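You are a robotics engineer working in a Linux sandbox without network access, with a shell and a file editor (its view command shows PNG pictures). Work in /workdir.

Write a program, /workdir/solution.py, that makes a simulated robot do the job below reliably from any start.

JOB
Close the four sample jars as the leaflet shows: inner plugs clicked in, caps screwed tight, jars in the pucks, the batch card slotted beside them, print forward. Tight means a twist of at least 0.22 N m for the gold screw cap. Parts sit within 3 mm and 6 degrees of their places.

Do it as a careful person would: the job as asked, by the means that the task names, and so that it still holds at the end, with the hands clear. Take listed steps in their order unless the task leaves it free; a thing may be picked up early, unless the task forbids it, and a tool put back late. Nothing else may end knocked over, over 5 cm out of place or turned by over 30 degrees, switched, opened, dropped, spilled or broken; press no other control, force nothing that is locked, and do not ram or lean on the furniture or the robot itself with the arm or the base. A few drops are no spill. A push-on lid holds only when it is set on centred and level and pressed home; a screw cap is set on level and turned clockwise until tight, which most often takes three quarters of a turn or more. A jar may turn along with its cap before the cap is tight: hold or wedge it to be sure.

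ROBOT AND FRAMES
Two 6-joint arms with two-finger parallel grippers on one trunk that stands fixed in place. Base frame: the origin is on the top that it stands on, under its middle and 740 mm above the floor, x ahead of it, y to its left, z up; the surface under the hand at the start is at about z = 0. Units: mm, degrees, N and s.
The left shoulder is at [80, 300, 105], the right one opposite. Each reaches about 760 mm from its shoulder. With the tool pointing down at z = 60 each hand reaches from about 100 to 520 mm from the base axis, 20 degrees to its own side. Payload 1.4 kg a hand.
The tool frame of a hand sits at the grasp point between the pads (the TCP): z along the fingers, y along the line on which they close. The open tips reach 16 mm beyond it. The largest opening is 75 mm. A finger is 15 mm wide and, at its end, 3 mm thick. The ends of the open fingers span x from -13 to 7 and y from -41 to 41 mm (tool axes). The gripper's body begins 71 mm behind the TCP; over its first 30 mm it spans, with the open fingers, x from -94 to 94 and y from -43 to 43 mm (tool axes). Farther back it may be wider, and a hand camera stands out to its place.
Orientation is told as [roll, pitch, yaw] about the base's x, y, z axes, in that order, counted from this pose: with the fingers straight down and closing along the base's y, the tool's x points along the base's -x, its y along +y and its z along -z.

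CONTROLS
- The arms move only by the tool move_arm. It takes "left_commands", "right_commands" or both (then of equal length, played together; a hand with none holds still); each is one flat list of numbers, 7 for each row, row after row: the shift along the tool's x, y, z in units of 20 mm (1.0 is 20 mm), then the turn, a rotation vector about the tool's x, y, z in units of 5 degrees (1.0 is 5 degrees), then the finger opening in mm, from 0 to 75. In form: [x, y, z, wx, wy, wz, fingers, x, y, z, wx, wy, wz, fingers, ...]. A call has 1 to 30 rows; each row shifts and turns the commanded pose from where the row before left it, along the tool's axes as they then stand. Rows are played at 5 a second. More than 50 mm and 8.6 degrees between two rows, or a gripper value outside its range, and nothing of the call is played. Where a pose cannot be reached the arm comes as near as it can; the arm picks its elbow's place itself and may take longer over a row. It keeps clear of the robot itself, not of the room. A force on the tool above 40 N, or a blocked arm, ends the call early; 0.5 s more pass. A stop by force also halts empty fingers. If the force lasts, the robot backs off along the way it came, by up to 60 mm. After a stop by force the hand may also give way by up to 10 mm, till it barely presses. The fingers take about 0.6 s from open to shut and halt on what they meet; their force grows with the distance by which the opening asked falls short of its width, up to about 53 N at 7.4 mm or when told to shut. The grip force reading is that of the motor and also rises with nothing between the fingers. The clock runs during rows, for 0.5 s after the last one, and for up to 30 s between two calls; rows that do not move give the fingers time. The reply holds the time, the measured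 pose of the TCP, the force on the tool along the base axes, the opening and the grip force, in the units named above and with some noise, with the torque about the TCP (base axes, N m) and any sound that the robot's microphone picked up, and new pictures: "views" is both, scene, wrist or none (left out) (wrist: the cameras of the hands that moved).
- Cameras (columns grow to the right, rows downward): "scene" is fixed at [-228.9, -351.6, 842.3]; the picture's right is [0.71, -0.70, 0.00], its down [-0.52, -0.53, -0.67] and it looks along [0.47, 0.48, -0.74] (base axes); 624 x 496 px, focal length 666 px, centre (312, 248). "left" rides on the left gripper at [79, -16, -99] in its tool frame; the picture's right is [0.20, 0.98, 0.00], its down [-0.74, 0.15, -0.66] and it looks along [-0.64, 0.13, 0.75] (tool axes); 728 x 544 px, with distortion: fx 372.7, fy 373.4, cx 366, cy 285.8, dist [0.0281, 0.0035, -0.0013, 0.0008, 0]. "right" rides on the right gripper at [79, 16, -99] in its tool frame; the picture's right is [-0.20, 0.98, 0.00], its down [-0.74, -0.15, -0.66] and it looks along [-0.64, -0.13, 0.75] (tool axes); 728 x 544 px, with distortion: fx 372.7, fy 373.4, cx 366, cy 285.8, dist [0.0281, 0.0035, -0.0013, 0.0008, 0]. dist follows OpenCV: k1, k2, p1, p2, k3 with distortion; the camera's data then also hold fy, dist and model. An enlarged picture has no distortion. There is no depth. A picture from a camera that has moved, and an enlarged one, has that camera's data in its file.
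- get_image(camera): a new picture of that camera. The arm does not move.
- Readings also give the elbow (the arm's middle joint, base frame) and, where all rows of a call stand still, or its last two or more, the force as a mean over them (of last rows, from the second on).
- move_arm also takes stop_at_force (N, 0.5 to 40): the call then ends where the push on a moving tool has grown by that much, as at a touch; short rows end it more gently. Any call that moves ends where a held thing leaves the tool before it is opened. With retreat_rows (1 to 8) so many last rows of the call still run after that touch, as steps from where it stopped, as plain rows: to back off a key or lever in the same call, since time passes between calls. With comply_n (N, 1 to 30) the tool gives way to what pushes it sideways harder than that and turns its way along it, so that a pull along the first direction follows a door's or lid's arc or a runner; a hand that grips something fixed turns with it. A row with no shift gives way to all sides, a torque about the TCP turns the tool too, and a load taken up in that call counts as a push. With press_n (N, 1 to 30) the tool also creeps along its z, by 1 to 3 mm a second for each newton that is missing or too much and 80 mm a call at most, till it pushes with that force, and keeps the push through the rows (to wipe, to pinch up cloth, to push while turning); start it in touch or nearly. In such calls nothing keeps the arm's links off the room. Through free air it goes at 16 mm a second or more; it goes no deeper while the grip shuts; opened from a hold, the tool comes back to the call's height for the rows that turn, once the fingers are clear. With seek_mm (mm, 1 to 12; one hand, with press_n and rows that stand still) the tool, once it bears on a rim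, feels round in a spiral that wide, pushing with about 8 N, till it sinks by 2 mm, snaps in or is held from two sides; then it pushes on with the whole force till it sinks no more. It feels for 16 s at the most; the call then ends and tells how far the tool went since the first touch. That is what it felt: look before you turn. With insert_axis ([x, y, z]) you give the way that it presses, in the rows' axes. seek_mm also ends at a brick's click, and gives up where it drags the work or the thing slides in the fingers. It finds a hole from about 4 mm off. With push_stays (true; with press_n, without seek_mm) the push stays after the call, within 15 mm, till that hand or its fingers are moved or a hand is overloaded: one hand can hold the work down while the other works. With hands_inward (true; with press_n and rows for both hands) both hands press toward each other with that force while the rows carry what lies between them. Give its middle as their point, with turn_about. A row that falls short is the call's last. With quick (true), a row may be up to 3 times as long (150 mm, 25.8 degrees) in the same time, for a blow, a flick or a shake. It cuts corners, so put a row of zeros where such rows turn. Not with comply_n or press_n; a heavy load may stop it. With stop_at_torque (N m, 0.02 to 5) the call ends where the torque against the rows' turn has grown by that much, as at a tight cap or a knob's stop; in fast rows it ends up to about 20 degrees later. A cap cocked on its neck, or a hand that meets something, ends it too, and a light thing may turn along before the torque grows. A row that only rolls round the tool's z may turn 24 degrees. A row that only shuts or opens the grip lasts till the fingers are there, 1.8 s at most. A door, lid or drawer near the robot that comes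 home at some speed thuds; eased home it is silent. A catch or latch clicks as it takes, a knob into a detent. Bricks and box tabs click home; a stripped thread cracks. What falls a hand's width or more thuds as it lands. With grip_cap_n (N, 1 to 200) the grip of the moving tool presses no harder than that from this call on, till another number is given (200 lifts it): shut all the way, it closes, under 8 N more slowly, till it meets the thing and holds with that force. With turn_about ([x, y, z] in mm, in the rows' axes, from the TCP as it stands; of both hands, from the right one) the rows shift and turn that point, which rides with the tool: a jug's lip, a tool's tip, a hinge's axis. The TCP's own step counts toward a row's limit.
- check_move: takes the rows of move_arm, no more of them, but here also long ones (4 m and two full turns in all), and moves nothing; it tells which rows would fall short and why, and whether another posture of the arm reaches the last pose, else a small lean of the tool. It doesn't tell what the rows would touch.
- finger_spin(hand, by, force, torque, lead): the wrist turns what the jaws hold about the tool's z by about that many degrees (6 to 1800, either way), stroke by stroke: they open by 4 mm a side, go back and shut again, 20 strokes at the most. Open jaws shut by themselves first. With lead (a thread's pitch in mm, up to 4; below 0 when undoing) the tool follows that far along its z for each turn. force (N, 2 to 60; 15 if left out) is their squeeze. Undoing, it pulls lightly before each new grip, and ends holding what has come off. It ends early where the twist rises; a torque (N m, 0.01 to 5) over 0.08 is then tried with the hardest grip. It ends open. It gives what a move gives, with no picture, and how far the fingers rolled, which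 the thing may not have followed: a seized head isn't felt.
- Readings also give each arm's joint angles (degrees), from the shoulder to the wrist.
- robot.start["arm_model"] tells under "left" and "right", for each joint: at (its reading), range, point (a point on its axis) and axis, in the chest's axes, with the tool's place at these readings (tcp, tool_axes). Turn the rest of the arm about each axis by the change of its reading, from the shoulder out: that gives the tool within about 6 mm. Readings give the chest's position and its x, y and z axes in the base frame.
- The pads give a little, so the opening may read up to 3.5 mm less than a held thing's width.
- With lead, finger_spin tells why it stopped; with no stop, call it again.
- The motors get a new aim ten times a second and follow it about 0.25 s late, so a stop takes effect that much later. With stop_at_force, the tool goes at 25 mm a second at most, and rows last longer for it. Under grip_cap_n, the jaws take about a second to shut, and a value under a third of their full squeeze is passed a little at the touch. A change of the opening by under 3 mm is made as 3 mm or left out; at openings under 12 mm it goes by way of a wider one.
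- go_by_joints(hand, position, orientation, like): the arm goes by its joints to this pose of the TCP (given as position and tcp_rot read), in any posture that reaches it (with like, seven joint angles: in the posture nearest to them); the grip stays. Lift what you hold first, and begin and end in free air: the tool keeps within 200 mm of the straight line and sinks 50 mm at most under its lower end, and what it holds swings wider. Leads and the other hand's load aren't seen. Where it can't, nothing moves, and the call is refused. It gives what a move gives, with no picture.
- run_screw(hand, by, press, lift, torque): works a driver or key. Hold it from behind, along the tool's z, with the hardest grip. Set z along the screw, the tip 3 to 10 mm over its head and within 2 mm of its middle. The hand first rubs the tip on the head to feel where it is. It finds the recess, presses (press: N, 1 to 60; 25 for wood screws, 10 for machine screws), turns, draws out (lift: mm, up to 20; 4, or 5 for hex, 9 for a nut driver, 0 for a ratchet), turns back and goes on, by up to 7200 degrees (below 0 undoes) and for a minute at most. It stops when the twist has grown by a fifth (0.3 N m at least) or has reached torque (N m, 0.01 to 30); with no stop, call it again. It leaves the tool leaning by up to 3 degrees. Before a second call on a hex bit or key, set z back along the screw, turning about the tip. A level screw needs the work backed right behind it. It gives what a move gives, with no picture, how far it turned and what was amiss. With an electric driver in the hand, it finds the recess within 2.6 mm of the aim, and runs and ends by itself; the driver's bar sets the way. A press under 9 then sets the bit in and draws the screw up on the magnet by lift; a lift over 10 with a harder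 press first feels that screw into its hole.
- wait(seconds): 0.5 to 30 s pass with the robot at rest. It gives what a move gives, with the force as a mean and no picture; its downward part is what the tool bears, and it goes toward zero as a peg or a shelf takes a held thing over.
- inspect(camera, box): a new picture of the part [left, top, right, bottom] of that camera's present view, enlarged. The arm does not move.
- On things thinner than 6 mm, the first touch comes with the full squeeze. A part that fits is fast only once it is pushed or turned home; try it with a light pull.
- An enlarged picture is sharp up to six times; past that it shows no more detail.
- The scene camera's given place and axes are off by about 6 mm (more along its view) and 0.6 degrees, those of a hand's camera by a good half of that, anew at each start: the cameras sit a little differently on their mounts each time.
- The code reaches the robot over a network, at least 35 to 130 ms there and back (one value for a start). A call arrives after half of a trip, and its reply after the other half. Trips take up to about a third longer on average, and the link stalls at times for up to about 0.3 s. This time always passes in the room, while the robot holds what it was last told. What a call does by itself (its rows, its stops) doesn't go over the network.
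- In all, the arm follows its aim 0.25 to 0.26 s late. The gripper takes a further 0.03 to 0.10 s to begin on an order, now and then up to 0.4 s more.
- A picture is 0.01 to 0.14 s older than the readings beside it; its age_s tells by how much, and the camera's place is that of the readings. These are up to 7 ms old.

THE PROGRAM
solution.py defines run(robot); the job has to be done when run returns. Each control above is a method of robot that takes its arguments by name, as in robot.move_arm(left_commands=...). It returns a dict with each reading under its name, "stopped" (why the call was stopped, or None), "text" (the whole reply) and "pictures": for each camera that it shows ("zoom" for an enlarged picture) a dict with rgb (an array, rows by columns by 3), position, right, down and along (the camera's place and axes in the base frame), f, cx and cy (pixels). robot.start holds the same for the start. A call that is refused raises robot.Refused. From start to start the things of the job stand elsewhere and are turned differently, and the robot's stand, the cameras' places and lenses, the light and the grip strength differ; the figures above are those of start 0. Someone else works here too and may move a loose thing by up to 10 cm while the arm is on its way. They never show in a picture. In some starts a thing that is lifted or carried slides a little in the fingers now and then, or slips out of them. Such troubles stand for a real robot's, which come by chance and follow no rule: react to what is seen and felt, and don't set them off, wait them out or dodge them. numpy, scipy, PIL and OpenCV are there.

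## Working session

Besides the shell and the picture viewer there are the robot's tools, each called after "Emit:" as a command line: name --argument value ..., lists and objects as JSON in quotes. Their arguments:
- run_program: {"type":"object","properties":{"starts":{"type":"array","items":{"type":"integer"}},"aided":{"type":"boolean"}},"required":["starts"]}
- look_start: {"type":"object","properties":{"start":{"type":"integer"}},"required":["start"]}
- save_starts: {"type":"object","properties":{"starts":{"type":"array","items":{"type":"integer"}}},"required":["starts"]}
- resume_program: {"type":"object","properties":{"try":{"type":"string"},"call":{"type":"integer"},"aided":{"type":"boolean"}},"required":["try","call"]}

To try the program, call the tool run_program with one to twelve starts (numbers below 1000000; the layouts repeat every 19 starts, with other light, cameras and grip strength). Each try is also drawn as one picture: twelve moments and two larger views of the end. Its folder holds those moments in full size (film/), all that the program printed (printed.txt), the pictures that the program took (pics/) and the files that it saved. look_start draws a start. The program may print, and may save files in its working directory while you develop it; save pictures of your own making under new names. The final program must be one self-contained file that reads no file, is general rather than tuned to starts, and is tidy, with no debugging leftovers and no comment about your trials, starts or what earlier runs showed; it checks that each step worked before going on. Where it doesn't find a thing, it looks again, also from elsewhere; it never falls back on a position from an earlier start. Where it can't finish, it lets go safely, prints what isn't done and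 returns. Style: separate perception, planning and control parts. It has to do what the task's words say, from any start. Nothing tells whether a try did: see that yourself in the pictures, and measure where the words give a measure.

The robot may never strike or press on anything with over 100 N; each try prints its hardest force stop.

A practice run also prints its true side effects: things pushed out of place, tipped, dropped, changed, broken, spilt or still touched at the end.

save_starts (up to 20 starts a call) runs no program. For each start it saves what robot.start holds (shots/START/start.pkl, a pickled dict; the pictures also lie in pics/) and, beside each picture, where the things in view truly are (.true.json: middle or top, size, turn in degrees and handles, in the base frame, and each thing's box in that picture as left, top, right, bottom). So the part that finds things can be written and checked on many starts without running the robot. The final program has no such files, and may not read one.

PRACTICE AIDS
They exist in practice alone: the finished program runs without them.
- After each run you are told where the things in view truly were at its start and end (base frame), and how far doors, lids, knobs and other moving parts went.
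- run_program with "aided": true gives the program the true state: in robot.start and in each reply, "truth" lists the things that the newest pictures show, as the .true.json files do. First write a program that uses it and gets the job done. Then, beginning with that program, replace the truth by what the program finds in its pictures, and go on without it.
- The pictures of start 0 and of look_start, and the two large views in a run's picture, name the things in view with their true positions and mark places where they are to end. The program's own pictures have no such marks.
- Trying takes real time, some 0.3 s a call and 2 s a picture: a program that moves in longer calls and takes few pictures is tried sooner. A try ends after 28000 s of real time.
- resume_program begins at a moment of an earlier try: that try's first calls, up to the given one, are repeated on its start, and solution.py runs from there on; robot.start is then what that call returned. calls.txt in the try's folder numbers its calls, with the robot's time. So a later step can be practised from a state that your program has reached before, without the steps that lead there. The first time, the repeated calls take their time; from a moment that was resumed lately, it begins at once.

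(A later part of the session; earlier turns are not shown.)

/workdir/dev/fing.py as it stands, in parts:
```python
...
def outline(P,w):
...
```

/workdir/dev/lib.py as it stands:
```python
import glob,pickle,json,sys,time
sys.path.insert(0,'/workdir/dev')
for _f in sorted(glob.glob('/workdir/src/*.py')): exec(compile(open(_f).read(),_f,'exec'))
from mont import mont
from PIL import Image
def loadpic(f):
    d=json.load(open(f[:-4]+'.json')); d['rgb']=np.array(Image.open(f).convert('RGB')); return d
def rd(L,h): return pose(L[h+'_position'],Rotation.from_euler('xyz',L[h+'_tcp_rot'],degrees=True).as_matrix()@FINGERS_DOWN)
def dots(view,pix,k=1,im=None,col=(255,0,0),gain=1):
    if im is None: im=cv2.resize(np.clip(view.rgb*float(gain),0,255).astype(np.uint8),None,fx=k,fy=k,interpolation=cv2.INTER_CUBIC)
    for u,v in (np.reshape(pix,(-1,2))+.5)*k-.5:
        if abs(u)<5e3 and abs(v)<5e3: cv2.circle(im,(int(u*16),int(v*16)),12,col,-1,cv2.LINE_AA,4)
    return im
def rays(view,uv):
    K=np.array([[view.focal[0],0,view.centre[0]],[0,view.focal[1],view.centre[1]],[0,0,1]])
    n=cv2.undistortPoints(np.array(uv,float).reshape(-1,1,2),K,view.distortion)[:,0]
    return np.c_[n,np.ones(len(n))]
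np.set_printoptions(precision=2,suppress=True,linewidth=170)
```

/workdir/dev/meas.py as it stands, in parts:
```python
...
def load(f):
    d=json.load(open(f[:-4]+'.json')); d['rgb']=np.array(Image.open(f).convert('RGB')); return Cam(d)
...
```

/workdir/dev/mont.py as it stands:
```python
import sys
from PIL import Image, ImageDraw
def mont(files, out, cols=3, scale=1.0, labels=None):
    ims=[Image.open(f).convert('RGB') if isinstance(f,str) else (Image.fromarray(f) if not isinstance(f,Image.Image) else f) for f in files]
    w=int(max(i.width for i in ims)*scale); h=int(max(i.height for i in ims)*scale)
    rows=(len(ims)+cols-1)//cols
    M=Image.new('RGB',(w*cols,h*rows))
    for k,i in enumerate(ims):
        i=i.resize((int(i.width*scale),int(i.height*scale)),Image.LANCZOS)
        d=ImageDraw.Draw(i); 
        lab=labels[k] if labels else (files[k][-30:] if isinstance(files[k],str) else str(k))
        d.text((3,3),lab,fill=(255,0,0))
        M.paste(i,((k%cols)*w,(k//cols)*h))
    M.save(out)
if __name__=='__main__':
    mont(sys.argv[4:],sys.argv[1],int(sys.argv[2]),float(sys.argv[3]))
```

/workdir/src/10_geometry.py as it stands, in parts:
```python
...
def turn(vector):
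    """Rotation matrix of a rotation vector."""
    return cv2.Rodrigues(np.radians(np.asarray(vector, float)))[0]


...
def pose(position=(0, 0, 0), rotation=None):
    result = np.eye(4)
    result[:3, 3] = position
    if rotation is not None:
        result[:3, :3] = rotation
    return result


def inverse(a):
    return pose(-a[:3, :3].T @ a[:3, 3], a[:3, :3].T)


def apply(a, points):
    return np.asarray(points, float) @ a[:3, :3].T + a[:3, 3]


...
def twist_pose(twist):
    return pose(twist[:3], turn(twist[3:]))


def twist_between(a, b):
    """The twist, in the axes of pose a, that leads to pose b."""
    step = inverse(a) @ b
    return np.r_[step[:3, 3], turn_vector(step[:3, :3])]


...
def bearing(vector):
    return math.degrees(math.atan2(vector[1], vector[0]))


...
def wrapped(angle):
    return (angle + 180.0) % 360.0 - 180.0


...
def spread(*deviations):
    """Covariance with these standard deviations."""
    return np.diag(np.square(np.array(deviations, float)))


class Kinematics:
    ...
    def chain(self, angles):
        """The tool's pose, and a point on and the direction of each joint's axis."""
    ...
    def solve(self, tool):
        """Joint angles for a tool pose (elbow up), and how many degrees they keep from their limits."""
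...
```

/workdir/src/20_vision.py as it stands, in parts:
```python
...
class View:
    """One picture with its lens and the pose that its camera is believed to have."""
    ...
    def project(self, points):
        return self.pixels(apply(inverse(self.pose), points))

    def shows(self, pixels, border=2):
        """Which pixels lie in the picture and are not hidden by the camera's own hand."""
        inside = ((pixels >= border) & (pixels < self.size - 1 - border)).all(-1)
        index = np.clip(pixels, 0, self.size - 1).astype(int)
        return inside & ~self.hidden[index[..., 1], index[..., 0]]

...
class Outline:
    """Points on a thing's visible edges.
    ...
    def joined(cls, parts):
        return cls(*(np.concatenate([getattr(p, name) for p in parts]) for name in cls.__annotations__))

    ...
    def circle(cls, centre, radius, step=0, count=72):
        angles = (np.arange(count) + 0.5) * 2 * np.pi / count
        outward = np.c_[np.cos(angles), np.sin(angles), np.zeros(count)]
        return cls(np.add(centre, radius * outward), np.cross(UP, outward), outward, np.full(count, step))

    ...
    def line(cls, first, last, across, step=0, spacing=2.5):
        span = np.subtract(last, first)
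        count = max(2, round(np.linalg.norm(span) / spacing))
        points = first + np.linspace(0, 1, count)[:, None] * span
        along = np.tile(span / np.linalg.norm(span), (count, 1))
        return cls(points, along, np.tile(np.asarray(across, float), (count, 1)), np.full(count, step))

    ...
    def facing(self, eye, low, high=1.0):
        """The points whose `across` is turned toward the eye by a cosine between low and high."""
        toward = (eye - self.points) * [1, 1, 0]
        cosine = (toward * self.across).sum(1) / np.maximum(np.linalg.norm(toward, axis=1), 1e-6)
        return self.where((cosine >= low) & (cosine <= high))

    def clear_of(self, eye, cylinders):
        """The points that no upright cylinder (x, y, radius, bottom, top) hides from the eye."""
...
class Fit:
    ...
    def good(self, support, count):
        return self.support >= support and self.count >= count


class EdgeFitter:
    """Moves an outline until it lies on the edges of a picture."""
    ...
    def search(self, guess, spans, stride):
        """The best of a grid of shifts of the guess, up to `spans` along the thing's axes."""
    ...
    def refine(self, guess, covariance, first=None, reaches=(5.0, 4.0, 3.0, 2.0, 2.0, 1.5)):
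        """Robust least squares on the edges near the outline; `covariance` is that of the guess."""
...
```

View /workdir/v/a.png

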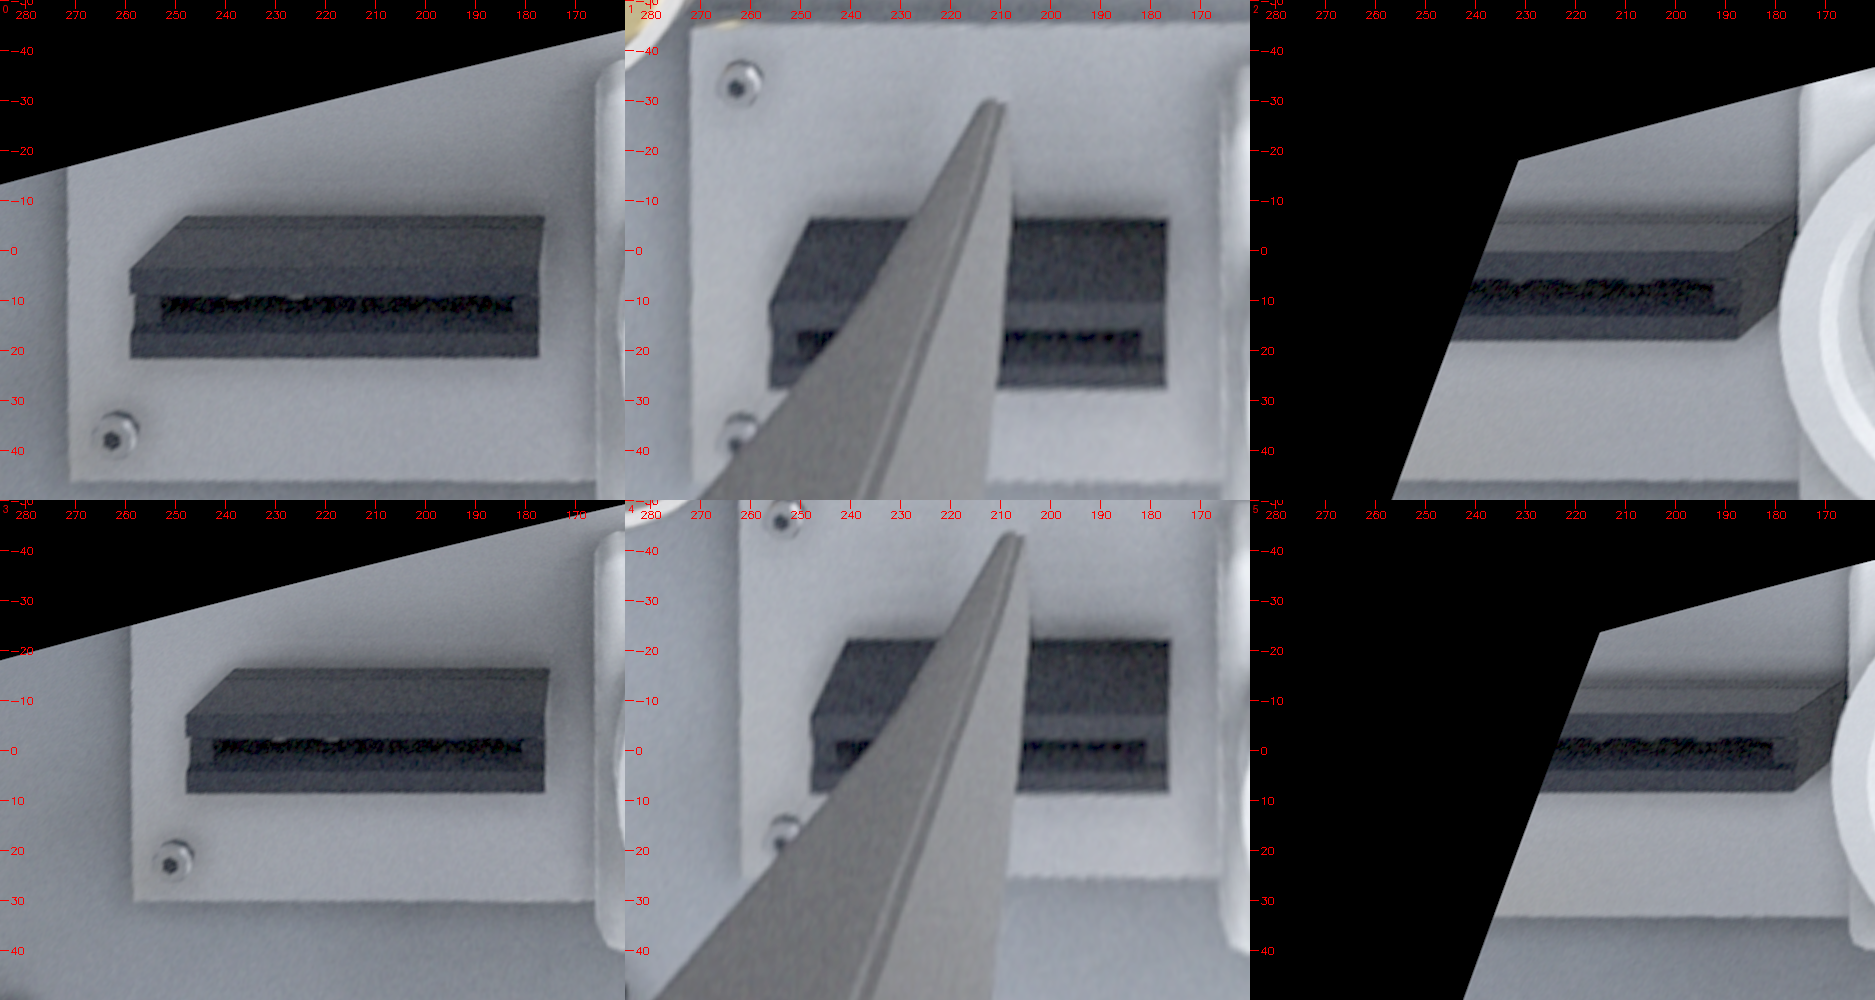

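```bash
cd /workdir
cat > src/30_parts.py <<'E'


# ----------------------------------------------------------------- the parts
# A part's frame has its origin in the middle of its underside, z up.

JAR_RADIUS, JAR_HEIGHT = 27.0, 41.0
PLUG_RADIUS, PLUG_HEIGHT, PLUG_FLOOR = 22.3, 7.0, 1.2
CAP_RADIUS, CAP_HEIGHT = 28.0, 21.0
PEDESTAL_HEIGHT = 20.0
CARD_WIDTH, CARD_HEIGHT, CARD_FOOT = 60.0, 70.0, 12.0
STAND_HEIGHT = 28.0

# The rack's frame: on the table under the middle of the four pucks, x away from its front.
PUCK_PITCH, PUCK_TOP, PUCK_FLOOR = 84.0, 41.0, 29.5
PUCKS = [np.array([0.0, (1.5 - k) * PUCK_PITCH, 0.0]) for k in range(4)]
SLOT, SLOT_TOP, SLOT_HALF = np.array([0.0, -212.0, 0.0]), 27.5, (7.5, 36.0)
PLATE_TOP = 6.0

FINGER_TIP = 16.0


def jar_outline(eye):
    """The glass hardly shows, so this is the outline of the cream in it."""
    top = Outline.circle([0, 0, 31.2], 19.0)
    shoulder = Outline.circle([0, 0, 23.4], 22.35).clear_of(eye, [(0, 0, 19.5, 24, 31.2)])
    return Outline.joined([top, shoulder.facing(eye, -0.3), Outline.circle([0, 0, 9.4], 22.3, -1).facing(eye, 0.35)])


def plug_outline(eye):
    return Outline.joined([Outline.circle([0, 0, PLUG_HEIGHT], PLUG_RADIUS).facing(eye, -1, -0.1),
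                           Outline.circle([0, 0, 5.7], PLUG_RADIUS).facing(eye, 0.1),
                           Outline.circle([0, 0, PLUG_HEIGHT], 17.4, 1, 56),
                           Outline.circle([0, 0, PLUG_HEIGHT], 4.2, -1, 16)])


def cap_outline(eye):
    return Outline.joined([Outline.circle([0, 0, CAP_HEIGHT], 24.55),
                           Outline.circle([0, 0, 20.3], 27.6).facing(eye, -1, 0.0),
                           Outline.circle([0, 0, 16.0], 27.75).facing(eye, 0.35)])


def card_outline(eye, lowest):
    """Top and side edges of the card's face (x is its normal), down to a height."""
    toward, half = (1.0 if eye[0] > 0 else -1.0), CARD_WIDTH / 2
    edges = [Outline.line([-toward, -half + 1, CARD_HEIGHT], [-toward, half - 1, CARD_HEIGHT], UP, spacing=1.5)]
    for side in (-1, 1):
        face = -toward if eye[1] * side > half else toward
        edges.append(Outline.line([face, side * half, lowest], [face, side * half, CARD_HEIGHT - 1], [0, side, 0], spacing=1.5))
    if lowest < 2:
        edges.append(Outline.line([toward, -half + 1, 0], [toward, half - 1, 0], -UP, spacing=1.5))
    return Outline.joined(edges)


def rack_outline(eye, cylinders=()):
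    edges = []
    for puck in PUCKS:
        edges += [Outline.circle(puck + PUCK_TOP * UP, 36.4), Outline.circle(puck + PUCK_TOP * UP, 29.55, count=48),
                  Outline.circle(puck + 39.0 * UP, 27.45)]
    for axis, side in ((0, -1), (0, 1), (1, -1)):
        outward, along = side * np.eye(3)[axis], np.eye(3)[1 - axis] * (SLOT_HALF[1 - axis] - 2)
        middle = SLOT + outward * SLOT_HALF[axis]
        middle[2] = PLATE_TOP if (eye - middle) @ outward > 0 else SLOT_TOP
        edges.append(Outline.line(middle - along, middle + along, outward, 1))
    return Outline.joined(edges).clear_of(eye, cylinders)


def fingers_outline(opening):
    """The fingers as their own hand's camera sees them, in the tool's frame."""
    edges = []
    for side in (-1, 1):
        def corner(x, thickness, z):
            return np.array([x, side * (opening / 2 + 0.55 + thickness), z])
        slope = [corner(-9.0, 0, 15), corner(-19.55, 0, 3), corner(-35.3, 0, -20)]
        back = [corner(4.65, 2.85, 14), corner(5.55, 6.85, -12.2), corner(6.35, 15.5, -35)]
        edges += [Outline.line(a, b, [-1, 0, 1], 1, 1.7) for a, b in zip(slope, slope[1:])]
        edges += [Outline.line(a, b, [0, side, 0], 1, 1.7) for a, b in zip(back, back[1:])]
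        edges.append(Outline.line(corner(4.6, 0.4, FINGER_TIP), corner(4.6, 1.2, FINGER_TIP), UP, 1, 0.2))
    return Outline.joined(edges)


def hand_mask(view, tool_in_camera, opening):
    """The pixels that the hand covers in its own camera's picture, with a small margin."""
    sections = [(FINGER_TIP, 5, -8, 3.5), (-12, 6, -31, 7.5), (-42, 8, -52, 23), (-72, 8, -60, 30)]
    solids = [[(x, y, z) for x in (-60, 12) for y in np.arange(-70, 71, 20) for z in (-62, -80)]]
    for side in (-1, 1):
        for pair in zip(sections, sections[1:]):
            solids.append([(x, side * (opening / 2 + y), z) for z, back, front, thickness in pair
                           for x, y in ((back, 0), (back, thickness), (front, 0))])
    mask = np.zeros(view.hidden.shape, np.uint8)
    for solid in solids:
        corners = view.pixels(apply(tool_in_camera, solid))
        cv2.fillConvexPoly(mask, cv2.convexHull(corners.round().astype(np.int32)), 1)
    return cv2.dilate(mask, np.ones((9, 9), np.uint8)) > 0


# ------------------------------------------------------------ finding things

WORK_AREA = (30.0, 680.0, -520.0, 760.0)


def brightness(colours):
    return np.mean(colours, -1)


def warmth(colours):
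    """How much redder than blue, on a log scale, so that a colour cast only shifts it."""
    return np.log((colours[..., 0] + 8.0) / (colours[..., 2] + 8.0))


class TopView:
    """A picture laid onto a level plane; rows run along x, columns along y."""

    def __init__(self, view, height, area, cell=1.5):
        self.cell = cell
        self.points = np.stack(np.meshgrid(np.arange(area[0], area[1], cell), np.arange(area[2], area[3], cell),
                                           [height], indexing="ij"), -1)[:, :, 0]
        pixels = view.project(self.points).astype(np.float32)
        self.shown = view.shows(pixels)
        self.colour = cv2.GaussianBlur(cv2.remap(view.image, pixels, None, cv2.INTER_LINEAR), (0, 0), 0.6)

    def ring_response(self, rings):
        """How well each cell suits as the centre of these (radius, step) brightness edges."""
        grey = brightness(self.colour)
        slopes = np.stack([cv2.Sobel(grey, cv2.CV_32F, 0, 1), cv2.Sobel(grey, cv2.CV_32F, 1, 0)]) / 8
        slopes *= cv2.erode(self.shown.astype(np.uint8), np.ones((5, 5), np.uint8)) / (np.hypot(*slopes) + 3.0)
        half = int(max(radius for radius, _ in rings) / self.cell) + 4
        offsets = np.mgrid[-half:half + 1, -half:half + 1] * self.cell
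        distance = np.hypot(*offsets) + 1e-6
        kernel = sum(step * np.exp(-0.5 * ((distance - radius) / 1.3) ** 2) for radius, step in rings)
        kernel /= np.abs(kernel).sum()
        return sum(cv2.filter2D(s, -1, kernel * o / distance, borderType=cv2.BORDER_CONSTANT)
                   for s, o in zip(slopes, offsets))

    def peaks(self, response, least, most):
        found = np.argwhere((response == maximum_filter(response, round(20 / self.cell))) & (response > least))
        found = sorted(map(tuple, found), key=lambda cell: -response[cell])
        return [self.points[cell] for cell in found[:most]]


def ring_colours(view, part, radii, height):
    rings = [Outline.circle(height * UP, radius, count=32).points for radius in radii]
    return view.colours(apply(part, np.concatenate(rings)))


def looks_like_jar(view, part, table):
    cream = ring_colours(view, part, (6, 11, 16), 31.5)
    if len(cream) < 30:
        return False
    light = brightness(cream)
    return (0.1 < np.median(warmth(cream)) - warmth(table) < 0.6 and np.median(light) > 1.15 * brightness(table)
            and np.percentile(light, 10) > 0.7 * np.median(light))


def looks_like_plug(view, part, table):
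    flange = ring_colours(view, part, (19.8,), PLUG_HEIGHT)
    return (len(flange) >= 10 and abs(np.median(warmth(flange)) - warmth(table) - 0.1) < 0.3
            and np.percentile(brightness(flange), 20) > 1.15 * brightness(table))


def looks_like_cap(view, part, table):
    top = ring_colours(view, part, (10, 16, 21), 18.0)
    wall = Outline.circle([0, 0, 0], CAP_RADIUS).facing(apply(inverse(part), view.pose[:3, 3]), 0.4).points
    side = view.colours(apply(part, np.concatenate([wall + z * UP for z in (5, 8, 11)])))
    return any(len(gold) >= 15 and np.median(warmth(gold)) - warmth(table) > 0.45 for gold in (top, side))


@dataclass(frozen=True)
class RoundPart:
    """What is known of a kind of round part, for finding and for holding it."""
    name: str
    outline: object
    looks_right: object
    rings: tuple            # (radius, step) of the edges in its top face
    ring_height: float
    stands_at: tuple        # heights at which its underside may be found
    radius: float
    height: float
    grip_width: float
    grip_opening: float
    grip_force: float
    tips_at: float          # height of the lowest point of the fingertips in the part's frame


JAR = RoundPart("jar", jar_outline, looks_like_jar, ((19.3, -1),), 31.2, (0.0,),
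                JAR_RADIUS, JAR_HEIGHT, 54.0, 75.0, 30.0, 14.0)
PLUG = RoundPart("plug", plug_outline, looks_like_plug, ((22.5, -1), (17.0, 0.6)), PLUG_HEIGHT, (PEDESTAL_HEIGHT, 0.0),
                 PLUG_RADIUS, PLUG_HEIGHT, 8.4, 18.0, 30.0, 1.5)
CAP = RoundPart("cap", cap_outline, looks_like_cap, ((28.0, -1), (24.0, 0.5)), CAP_HEIGHT, (0.0,),
                CAP_RADIUS, CAP_HEIGHT, 56.0, 75.0, 40.0, 6.0)


@dataclass
class Sighting:
    pose: np.ndarray
    support: float

    @property
    def position(self):
        return self.pose[:3, 3]


def table_colour(view):
    """The commonest colour of the work area, which is mostly bare table."""
    top = TopView(view, 0.0, WORK_AREA, 6.0)
    colours = top.colour[top.shown]
    if len(colours) < 20:
        return np.median(view.image.reshape(-1, 3), 0)
    features = np.c_[np.log(brightness(colours) + 8) / 0.25, warmth(colours) / 0.06]
    some = features[::max(1, len(features) // 150)]
    near = np.linalg.norm(features[:, None] - some, axis=2) < 1
    return np.median(colours[near[:, near.sum(0).argmax()]], 0)


def distinct(sightings, apart=30.0):
    kept = []
    for sighting in sorted(sightings, key=lambda s: -s.support):
        if all(gap(sighting.position, other.position) > apart for other in kept):
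            kept.append(sighting)
    return kept


def find_round_parts(view, kind, area, most=14):
    """All upright parts of a kind that the picture shows in an area."""
    table, sightings = table_colour(view), []
    for height in kind.stands_at:
        top = TopView(view, height + kind.ring_height, area)
        for point in top.peaks(top.ring_response(kind.rings), 0.17, most):
            guess = inverse(view.pose) @ pose([point[0], point[1], height])
            fit = EdgeFitter(view, kind.outline).refine(guess, spread(3, 3, 0.7, 0.3, 0.3, 0.01), reaches=(4.0, 3.0, 2.0, 1.5))
            found = view.pose @ fit.in_camera
            if fit.good(0.55, 45) and kind.looks_right(view, found, table):
                sightings.append(Sighting(found, fit.support))
    return distinct(sightings)


def find_rack(view):
    """The rack's pose: four rings in a row with the black slot at their right end."""
    top = TopView(view, PUCK_TOP, WORK_AREA, 2.0)
    rings = top.ring_response(((37.0, -1), (28.0, 1)))
    block = TopView(view, SLOT_TOP - 6, WORK_AREA, 2.0)
    black = block.shown & (brightness(block.colour) < 0.45 * brightness(table_colour(view)))
    black = cv2.blur(black.astype(np.float32), (25, 5))
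    candidates = []
    for yaw in np.arange(-30.0, 30.1, 1.5):
        def seen_from_middle(field_, place):
            dx, dy, _ = turn([0, 0, yaw]) @ place / top.cell
            return cv2.warpAffine(field_, np.float32([[1, 0, -dy], [0, 1, -dx]]), field_.shape[::-1])
        score = sum(seen_from_middle(rings, puck) for puck in PUCKS) + 0.25 * seen_from_middle(black, SLOT)
        cell = np.unravel_index(score.argmax(), score.shape)
        candidates.append((score[cell], pose(top.points[cell] * [1, 1, 0], turn([0, 0, yaw]))))
    guess = inverse(view.pose) @ max(candidates, key=lambda c: c[0])[1]
    fit = EdgeFitter(view, rack_outline).refine(guess, spread(4, 4, 0.1, 0.05, 0.05, 1.5), reaches=(4.0, 3.0, 2.0, 1.5))
    return Sighting(view.pose @ fit.in_camera, fit.support) if fit.good(0.3, 200) else None


def yellowness(colours, table):
    """Above 1 for the card's yellow, about 0 for the table and the other grey things."""
    return warmth(colours) - warmth(table)


def find_card(view, area):
    """The card upright in its stand: the upright rectangle that best covers a yellow patch."""
    table = table_colour(view)
    yellow = (yellowness(view.image, table) > 0.9) & (view.image[..., 1] > 0.7 * view.image[..., 0]) & ~view.hidden
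    black = brightness(view.image) < 0.5 * brightness(table)
    top = TopView(view, CARD_FOOT + 48, area, 2.0)
    pixels = np.clip(view.project(top.points), 0, view.size - 1).astype(int)
    patch = cv2.GaussianBlur((yellow[pixels[..., 1], pixels[..., 0]] & top.shown).astype(np.float32), (0, 0), 4.0)

    def grid(ys, zs):
        return np.array([[0, y, z] for y in ys for z in zs], float)
    face = grid(np.linspace(-27.5, 27.5, 9), np.linspace(44, 67, 5))
    beside = np.r_[grid((-34, 34), np.linspace(26, 68, 7)), grid(np.linspace(-28, 28, 9), (76,))]
    stand = grid(np.linspace(-32, 32, 9), (0, 8))
    shifts = np.array([[x, y, 0] for x in range(-24, 25, 3) for y in range(-24, 25, 3)], float)

    def share(mask, points):
        pixels = view.project(points)
        shown = view.shows(pixels)
        index = np.clip(pixels, 0, view.size - 1).round().astype(int)
        return (mask[index[..., 1], index[..., 0]] & shown).sum(-1) / np.maximum(shown.sum(-1), 0.6 * shown.shape[-1])

    candidates = []
    for point in top.peaks(patch, 0.15, 10):
        places = shifts + [point[0], point[1], CARD_FOOT]
        for yaw in range(-90, 90, 6):
            at = [places[:, None] + points @ turn([0, 0, yaw]).T for points in (face, beside, stand)]
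            score = share(yellow, at[0]) - share(yellow, at[1]) + share(black, at[2])
            candidates.append((score.max(), pose(places[score.argmax()], turn([0, 0, yaw]))))
    score, guess = max(candidates, key=lambda c: c[0], default=(0, None))
    if score < 1.15:
        return None
    fitter = EdgeFitter(view, lambda eye: card_outline(eye, STAND_HEIGHT - CARD_FOOT + 8))
    fit = fitter.refine(inverse(view.pose) @ guess, spread(4, 4, 0.5, 0.3, 0.5, 8), reaches=(7.0, 5.0, 4.0, 3.0, 2.0, 1.5))
    return Sighting(view.pose @ fit.in_camera, fit.support) if fit.good(0.5, 35) else None
E
cat > dev/t_find.py <<'E'
exec(open('dev/lib.py').read())
cam=sys.argv[1]
for s in range(19):
    st=pickle.load(open(f'shots/{s}/start.pkl','rb')); v=View(st['pictures'][cam]); T=json.load(open(f'shots/{s}/pics/000_{cam}.true.json'))['things']
    t0=time.time(); out=f'{s:2d} '
    if cam=='scene':
        r=find_rack(v); out+='rack '+(f'{r.position[:2].round()} {bearing(r.pose[:3,0]):.1f} {r.support:.2f}' if r else 'none')
    for k,n in((JAR,'sample jar'),(PLUG,'white inner plug'),(CAP,'gold screw cap')):
        tr=[t for t in T if t['name']==n]; F=find_round_parts(v,k,WORK_AREA)
        d=[min(gap(f.position,t['centre']) for t in tr) for f in F]
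        out+=f' | {k.name} {sum("box" in t for t in tr)}: '+' '.join(f'{x:.0f}/{f.support:.2f}' for x,f in zip(d,F))
    c=find_card(v,WORK_AREA); t=[t for t in T if t['name']=='batch card'][0]
    out+=f" | card {'box' in t} "+(f'{gap(c.position,t["centre"]):.0f} {wrapped(bearing(c.pose[:3,0])-t["yaw"]-90):.0f} {c.support:.2f}' if c else 'none')
    print(out,f'{time.time()-t0:.1f}s')
E
python3 dev/t_find.py scene
```

```text
 0 rack [406. 145.] 1.3 0.63 | jar 4: 12/0.91 10/0.90 7/0.90 9/0.87 | plug 4: 14/1.00 13/1.00 15/1.00 15/1.00 | cap 3: 11/0.71 9/0.69 | card False none 1.8s
 1 rack [426. 340.] 0.3 0.77 | jar 4: 6/0.84 7/0.80 | plug 4: 6/0.99 6/0.96 13/0.96 5/0.96 136/0.71 251/0.68 232/0.58 | cap 4: 8/0.79 5/0.60 | card True 8 1 1.00 2.2s
 2 rack [437.  51.] 0.3 0.84 | jar 4: 19/0.81 17/0.80 18/0.77 19/0.76 | plug 4: 17/1.00 18/0.99 17/0.56 | cap 4: 19/0.93 20/0.86 20/0.82 21/0.61 | card True 20 4 0.98 2.0s
 3 rack [405.  54.] 0.3 0.72 | jar 4: 21/0.82 19/0.79 19/0.78 21/0.76 | plug 4: 23/0.88 29/0.79 32/0.77 31/0.73 | cap 3: 19/0.63 187/0.63 20/0.62 | card True 22 -1 0.88 1.7s
 4 rack [410.  57.] 0.5 0.53 | jar 4: 18/0.89 | plug 4: 23/0.96 24/0.83 25/0.78 | cap 4: 14/0.61 16/0.59 14/0.56 | card True 15 2 0.77 1.6s
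 5 rack [423. 298.] 0.0 0.73 | jar 4: 8/0.84 10/0.80 9/0.79 9/0.78 | plug 4: 8/1.00 7/0.99 7/0.99 8/0.99 88/0.71 154/0.67 304/0.63 236/0.62 | cap 4: 10/0.85 10/0.85 9/0.84 | card True 9 -0 1.00 1.9s
 6 rack [421. 349.] 0.1 0.62 | jar 4: 10/0.62 8/0.60 221/0.60 181/0.59 239/0.57 | plug 4: 10/1.00 10/1.00 10/1.00 10/1.00 | cap 4: 6/0.68 6/0.65 8/0.59 7/0.57 | card True 9 -1 0.99 1.5s
 7 rack [423. 311.] 0.5 0.66 | jar 4: 19/0.96 18/0.92 21/0.91 18/0.88 | plug 4: 25/0.95 26/0.94 24/0.94 27/0.94 | cap 4: 20/0.79 17/0.63 17/0.58 | card True none 1.5s
 8 rack [388. 170.] -0.3 0.41 | jar 4: 19/0.83 18/0.80 19/0.79 19/0.61 | plug 4: 35/0.85 34/0.84 33/0.81 18/0.75 | cap 4: 20/0.65 | card True 19 1 0.88 1.6s
 9 rack [423. 292.] -0.2 0.57 | jar 4: 4/0.75 3/0.69 | plug 4: 4/1.00 16/0.96 15/0.95 15/0.95 | cap 4: 3/0.79 4/0.77 4/0.76 4/0.75 | card True 34 12 0.56 1.7s
10 rack [394. 136.] -0.3 0.58 | jar 4: 25/0.85 25/0.84 25/0.83 26/0.80 | plug 4: 24/1.00 25/1.00 18/1.00 16/1.00 362/0.56 | cap 4: 25/0.84 26/0.80 32/0.78 30/0.74 | card True none 1.5s
11 rack [401.  62.] -0.9 0.63 | jar 4: 30/0.81 29/0.76 30/0.74 29/0.74 | plug 4: 26/1.00 15/0.99 | cap 4: 30/0.82 32/0.82 33/0.79 32/0.66 | card True 34 -2 0.86 1.7s
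12 rack [439. 145.] 0.3 0.76 | jar 4: 14/0.91 16/0.89 16/0.89 17/0.89 | plug 4: 17/0.88 15/0.86 16/0.85 | cap 4: 18/0.67 19/0.63 15/0.60 | card True 43 -61 0.61 1.5s
13 rack [433. 158.] 0.1 0.83 | jar 4: 21/0.89 20/0.87 20/0.84 21/0.82 | plug 4: 23/1.00 22/1.00 22/1.00 23/1.00 | cap 4: 21/0.84 21/0.78 22/0.58 | card False none 1.8s
14 rack [431. 286.] -0.0 0.86 | jar 4: 11/0.92 11/0.88 12/0.88 11/0.87 | plug 4: 11/1.00 11/1.00 12/1.00 12/1.00 | cap 4: 11/0.91 12/0.89 211/0.59 | card True 12 0 1.00 1.8s
15 rack [412.  43.] 0.2 0.54 | jar 2: 10/0.92 10/0.92 | plug 4: 25/1.00 10/0.98 27/0.98 10/0.96 | cap 4: 7/0.70 8/0.58 | card True 8 -1 0.93 1.4s
16 rack [413.  46.] -0.4 0.62 | jar 4: 10/0.75 10/0.75 10/0.75 10/0.73 97/0.56 | plug 4: 24/0.76 23/0.74 10/0.69 11/0.68 | cap 3: 10/0.68 | card True 37 -15 0.61 1.4s
17 rack [413. 147.] -0.1 0.64 | jar 4: 9/0.86 8/0.76 9/0.75 8/0.70 | plug 4: 7/1.00 8/1.00 3/0.88 233/0.56 126/0.55 | cap 4: 8/0.87 8/0.84 9/0.83 11/0.66 148/0.55 | card True 11 -1 1.00 1.5s
18 rack [413. 128.] 0.6 0.64 | jar 4: 13/0.96 12/0.94 15/0.94 14/0.90 | plug 4: 15/0.99 18/0.99 16/0.93 18/0.91 17/0.89 17/0.88 18/0.88 17/0.88 | cap 3: 8/0.70 10/0.60 11/0.60 | card True 26 -37 0.52 1.5s
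```

```bash
cd /workdir; cat > src/40_calibration.py <<'E'


# ---------------------------------------------- where a hand and its camera truly are

class Calibration:
    """Kalman filter for the difference between an arm's readings and its true pose.

    The state holds the joints' zero errors, their sag under the arm's weight, their
    play, and small twists of the arm's base and of the hand on the wrist.
    """

    ZERO, SAG, PLAY, BASE, HAND = slice(0, 6), slice(6, 9), slice(9, 15), slice(15, 21), slice(21, 27)
    PLAY_DEGREES = np.array([0.12, 0.08, 0.08, 0.15, 0.25, 0.25])

    def __init__(self, kinematics):
        self.kinematics = kinematics
        self.state = np.zeros(27)
        self.covariance = spread(1, 1, 1, 2, 2, 2, 0.7, 0.7, 0.7, *self.PLAY_DEGREES,
                                 4, 4, 1.5, 0.3, 0.3, 0.5, 1, 1, 1, 0.6, 0.6, 0.6)
        self.angles = kinematics.zero.copy()

    def _joint_errors(self, angles, state):
        tool, points, axes = self.kinematics.chain(angles)
        masses = ((points[3], 1.0), ((points[5] + tool[:3, 3]) / 2, 1.0))
        errors = state[self.ZERO] + state[self.PLAY]
        for joint in (1, 2, 3):
            moment = sum(np.cross(at - points[joint], -mass * UP) @ axes[joint] for at, mass in masses)
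            errors[joint] += state[self.SAG][joint - 1] * moment / (700.0, 500.0, 150.0)[joint - 1]
        return errors

    def _base(self, state):
        base = pose(self.kinematics.base)
        return base @ twist_pose(state[self.BASE]) @ inverse(base)

    def true_pose(self, reading, state=None):
        state = self.state if state is None else state
        angles = self.kinematics.solve(reading)[0]
        tool = self.kinematics.chain(angles + self._joint_errors(angles, state))[0]
        return self._base(state) @ tool @ twist_pose(state[self.HAND])

    def reading_for(self, tool):
        """The pose that the arm has to read for the hand to be truly at `tool`."""
        reading = tool
        for _ in range(3):
            reading = reading @ inverse(self.true_pose(reading)) @ tool
        return reading

    def _sensitivity(self, reading):
        here = self.true_pose(reading)
        return np.array([twist_between(here, self.true_pose(reading, self.state + 0.01 * unit)) / 0.01
                         for unit in np.eye(len(self.state))]).T

    def uncertainty(self, reading):
        """Covariance of the true pose, as a twist in the tool's axes."""
        sensitivity = self._sensitivity(reading)
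        return sensitivity @ self.covariance @ sensitivity.T

    def moved_to(self, reading):
        """A joint that has turned may lie anywhere in its play again."""
        angles = self.kinematics.solve(reading)[0]
        kept = np.ones(len(self.state))
        kept[self.PLAY] = np.exp(-np.abs(angles - self.angles) / 12.0 - 0.02)
        self.angles = angles
        self.state *= kept
        self.covariance *= np.outer(kept, kept)
        self.covariance[self.PLAY, self.PLAY] += np.diag((1 - kept[self.PLAY] ** 2) * self.PLAY_DEGREES ** 2)

    def learn(self, reading, seen, information):
        """Take in a sighting of the true tool pose, with its information matrix in the tool's axes."""
        prior, weight = self.state.copy(), np.linalg.inv(self.covariance)
        for _ in range(2):
            sensitivity = self._sensitivity(reading)
            miss = twist_between(self.true_pose(reading), seen)
            self.covariance = np.linalg.inv(weight + sensitivity.T @ information @ sensitivity)
            self.state = self.state + self.covariance @ (sensitivity.T @ information @ miss + weight @ (prior - self.state))
E
cat > dev/t_first.py <<'E'
exec(open('dev/lib.py').read())
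ims=[]
for s in range(19):
    st=pickle.load(open(f'shots/{s}/start.pkl','rb')); h='left'
    if s==14: continue
    v=View(st['pictures'][h]); R=rd(st,h); T=inverse(v.told_pose)@R; o=fingers_outline(st[h+'_width']); F=EdgeFitter(v,lambda e:o)
    f=F.refine(T,spread(4,4,4,.3,.3,.3),first=F.search(T,(9,9,9),1.0)); v.hidden=hand_mask(v,f.in_camera,st[h+'_width']); v.pose=R@inverse(f.in_camera)
    Tr=json.load(open(f'shots/{s}/pics/000_{h}.true.json'))['things']
    im=v.rgb.copy(); im[v.hidden]=im[v.hidden]//2+np.array([60,0,60],np.uint8)
    for t in Tr:
        k={'sample jar':JAR,'white inner plug':PLUG,'gold screw cap':CAP}.get(t['name'])
        if k: P=pose([*t['centre'][:2],t['foot_top_z'][0]]); dots(v,v.project(apply(P,k.outline(v.pose[:3,3]-P[:3,3]).points)),im=im)
    ims.append(im)
mont(ims[:15],'v/a.png',5,.52)
E
python3 dev/t_first.py
```

```text
(no output)
```

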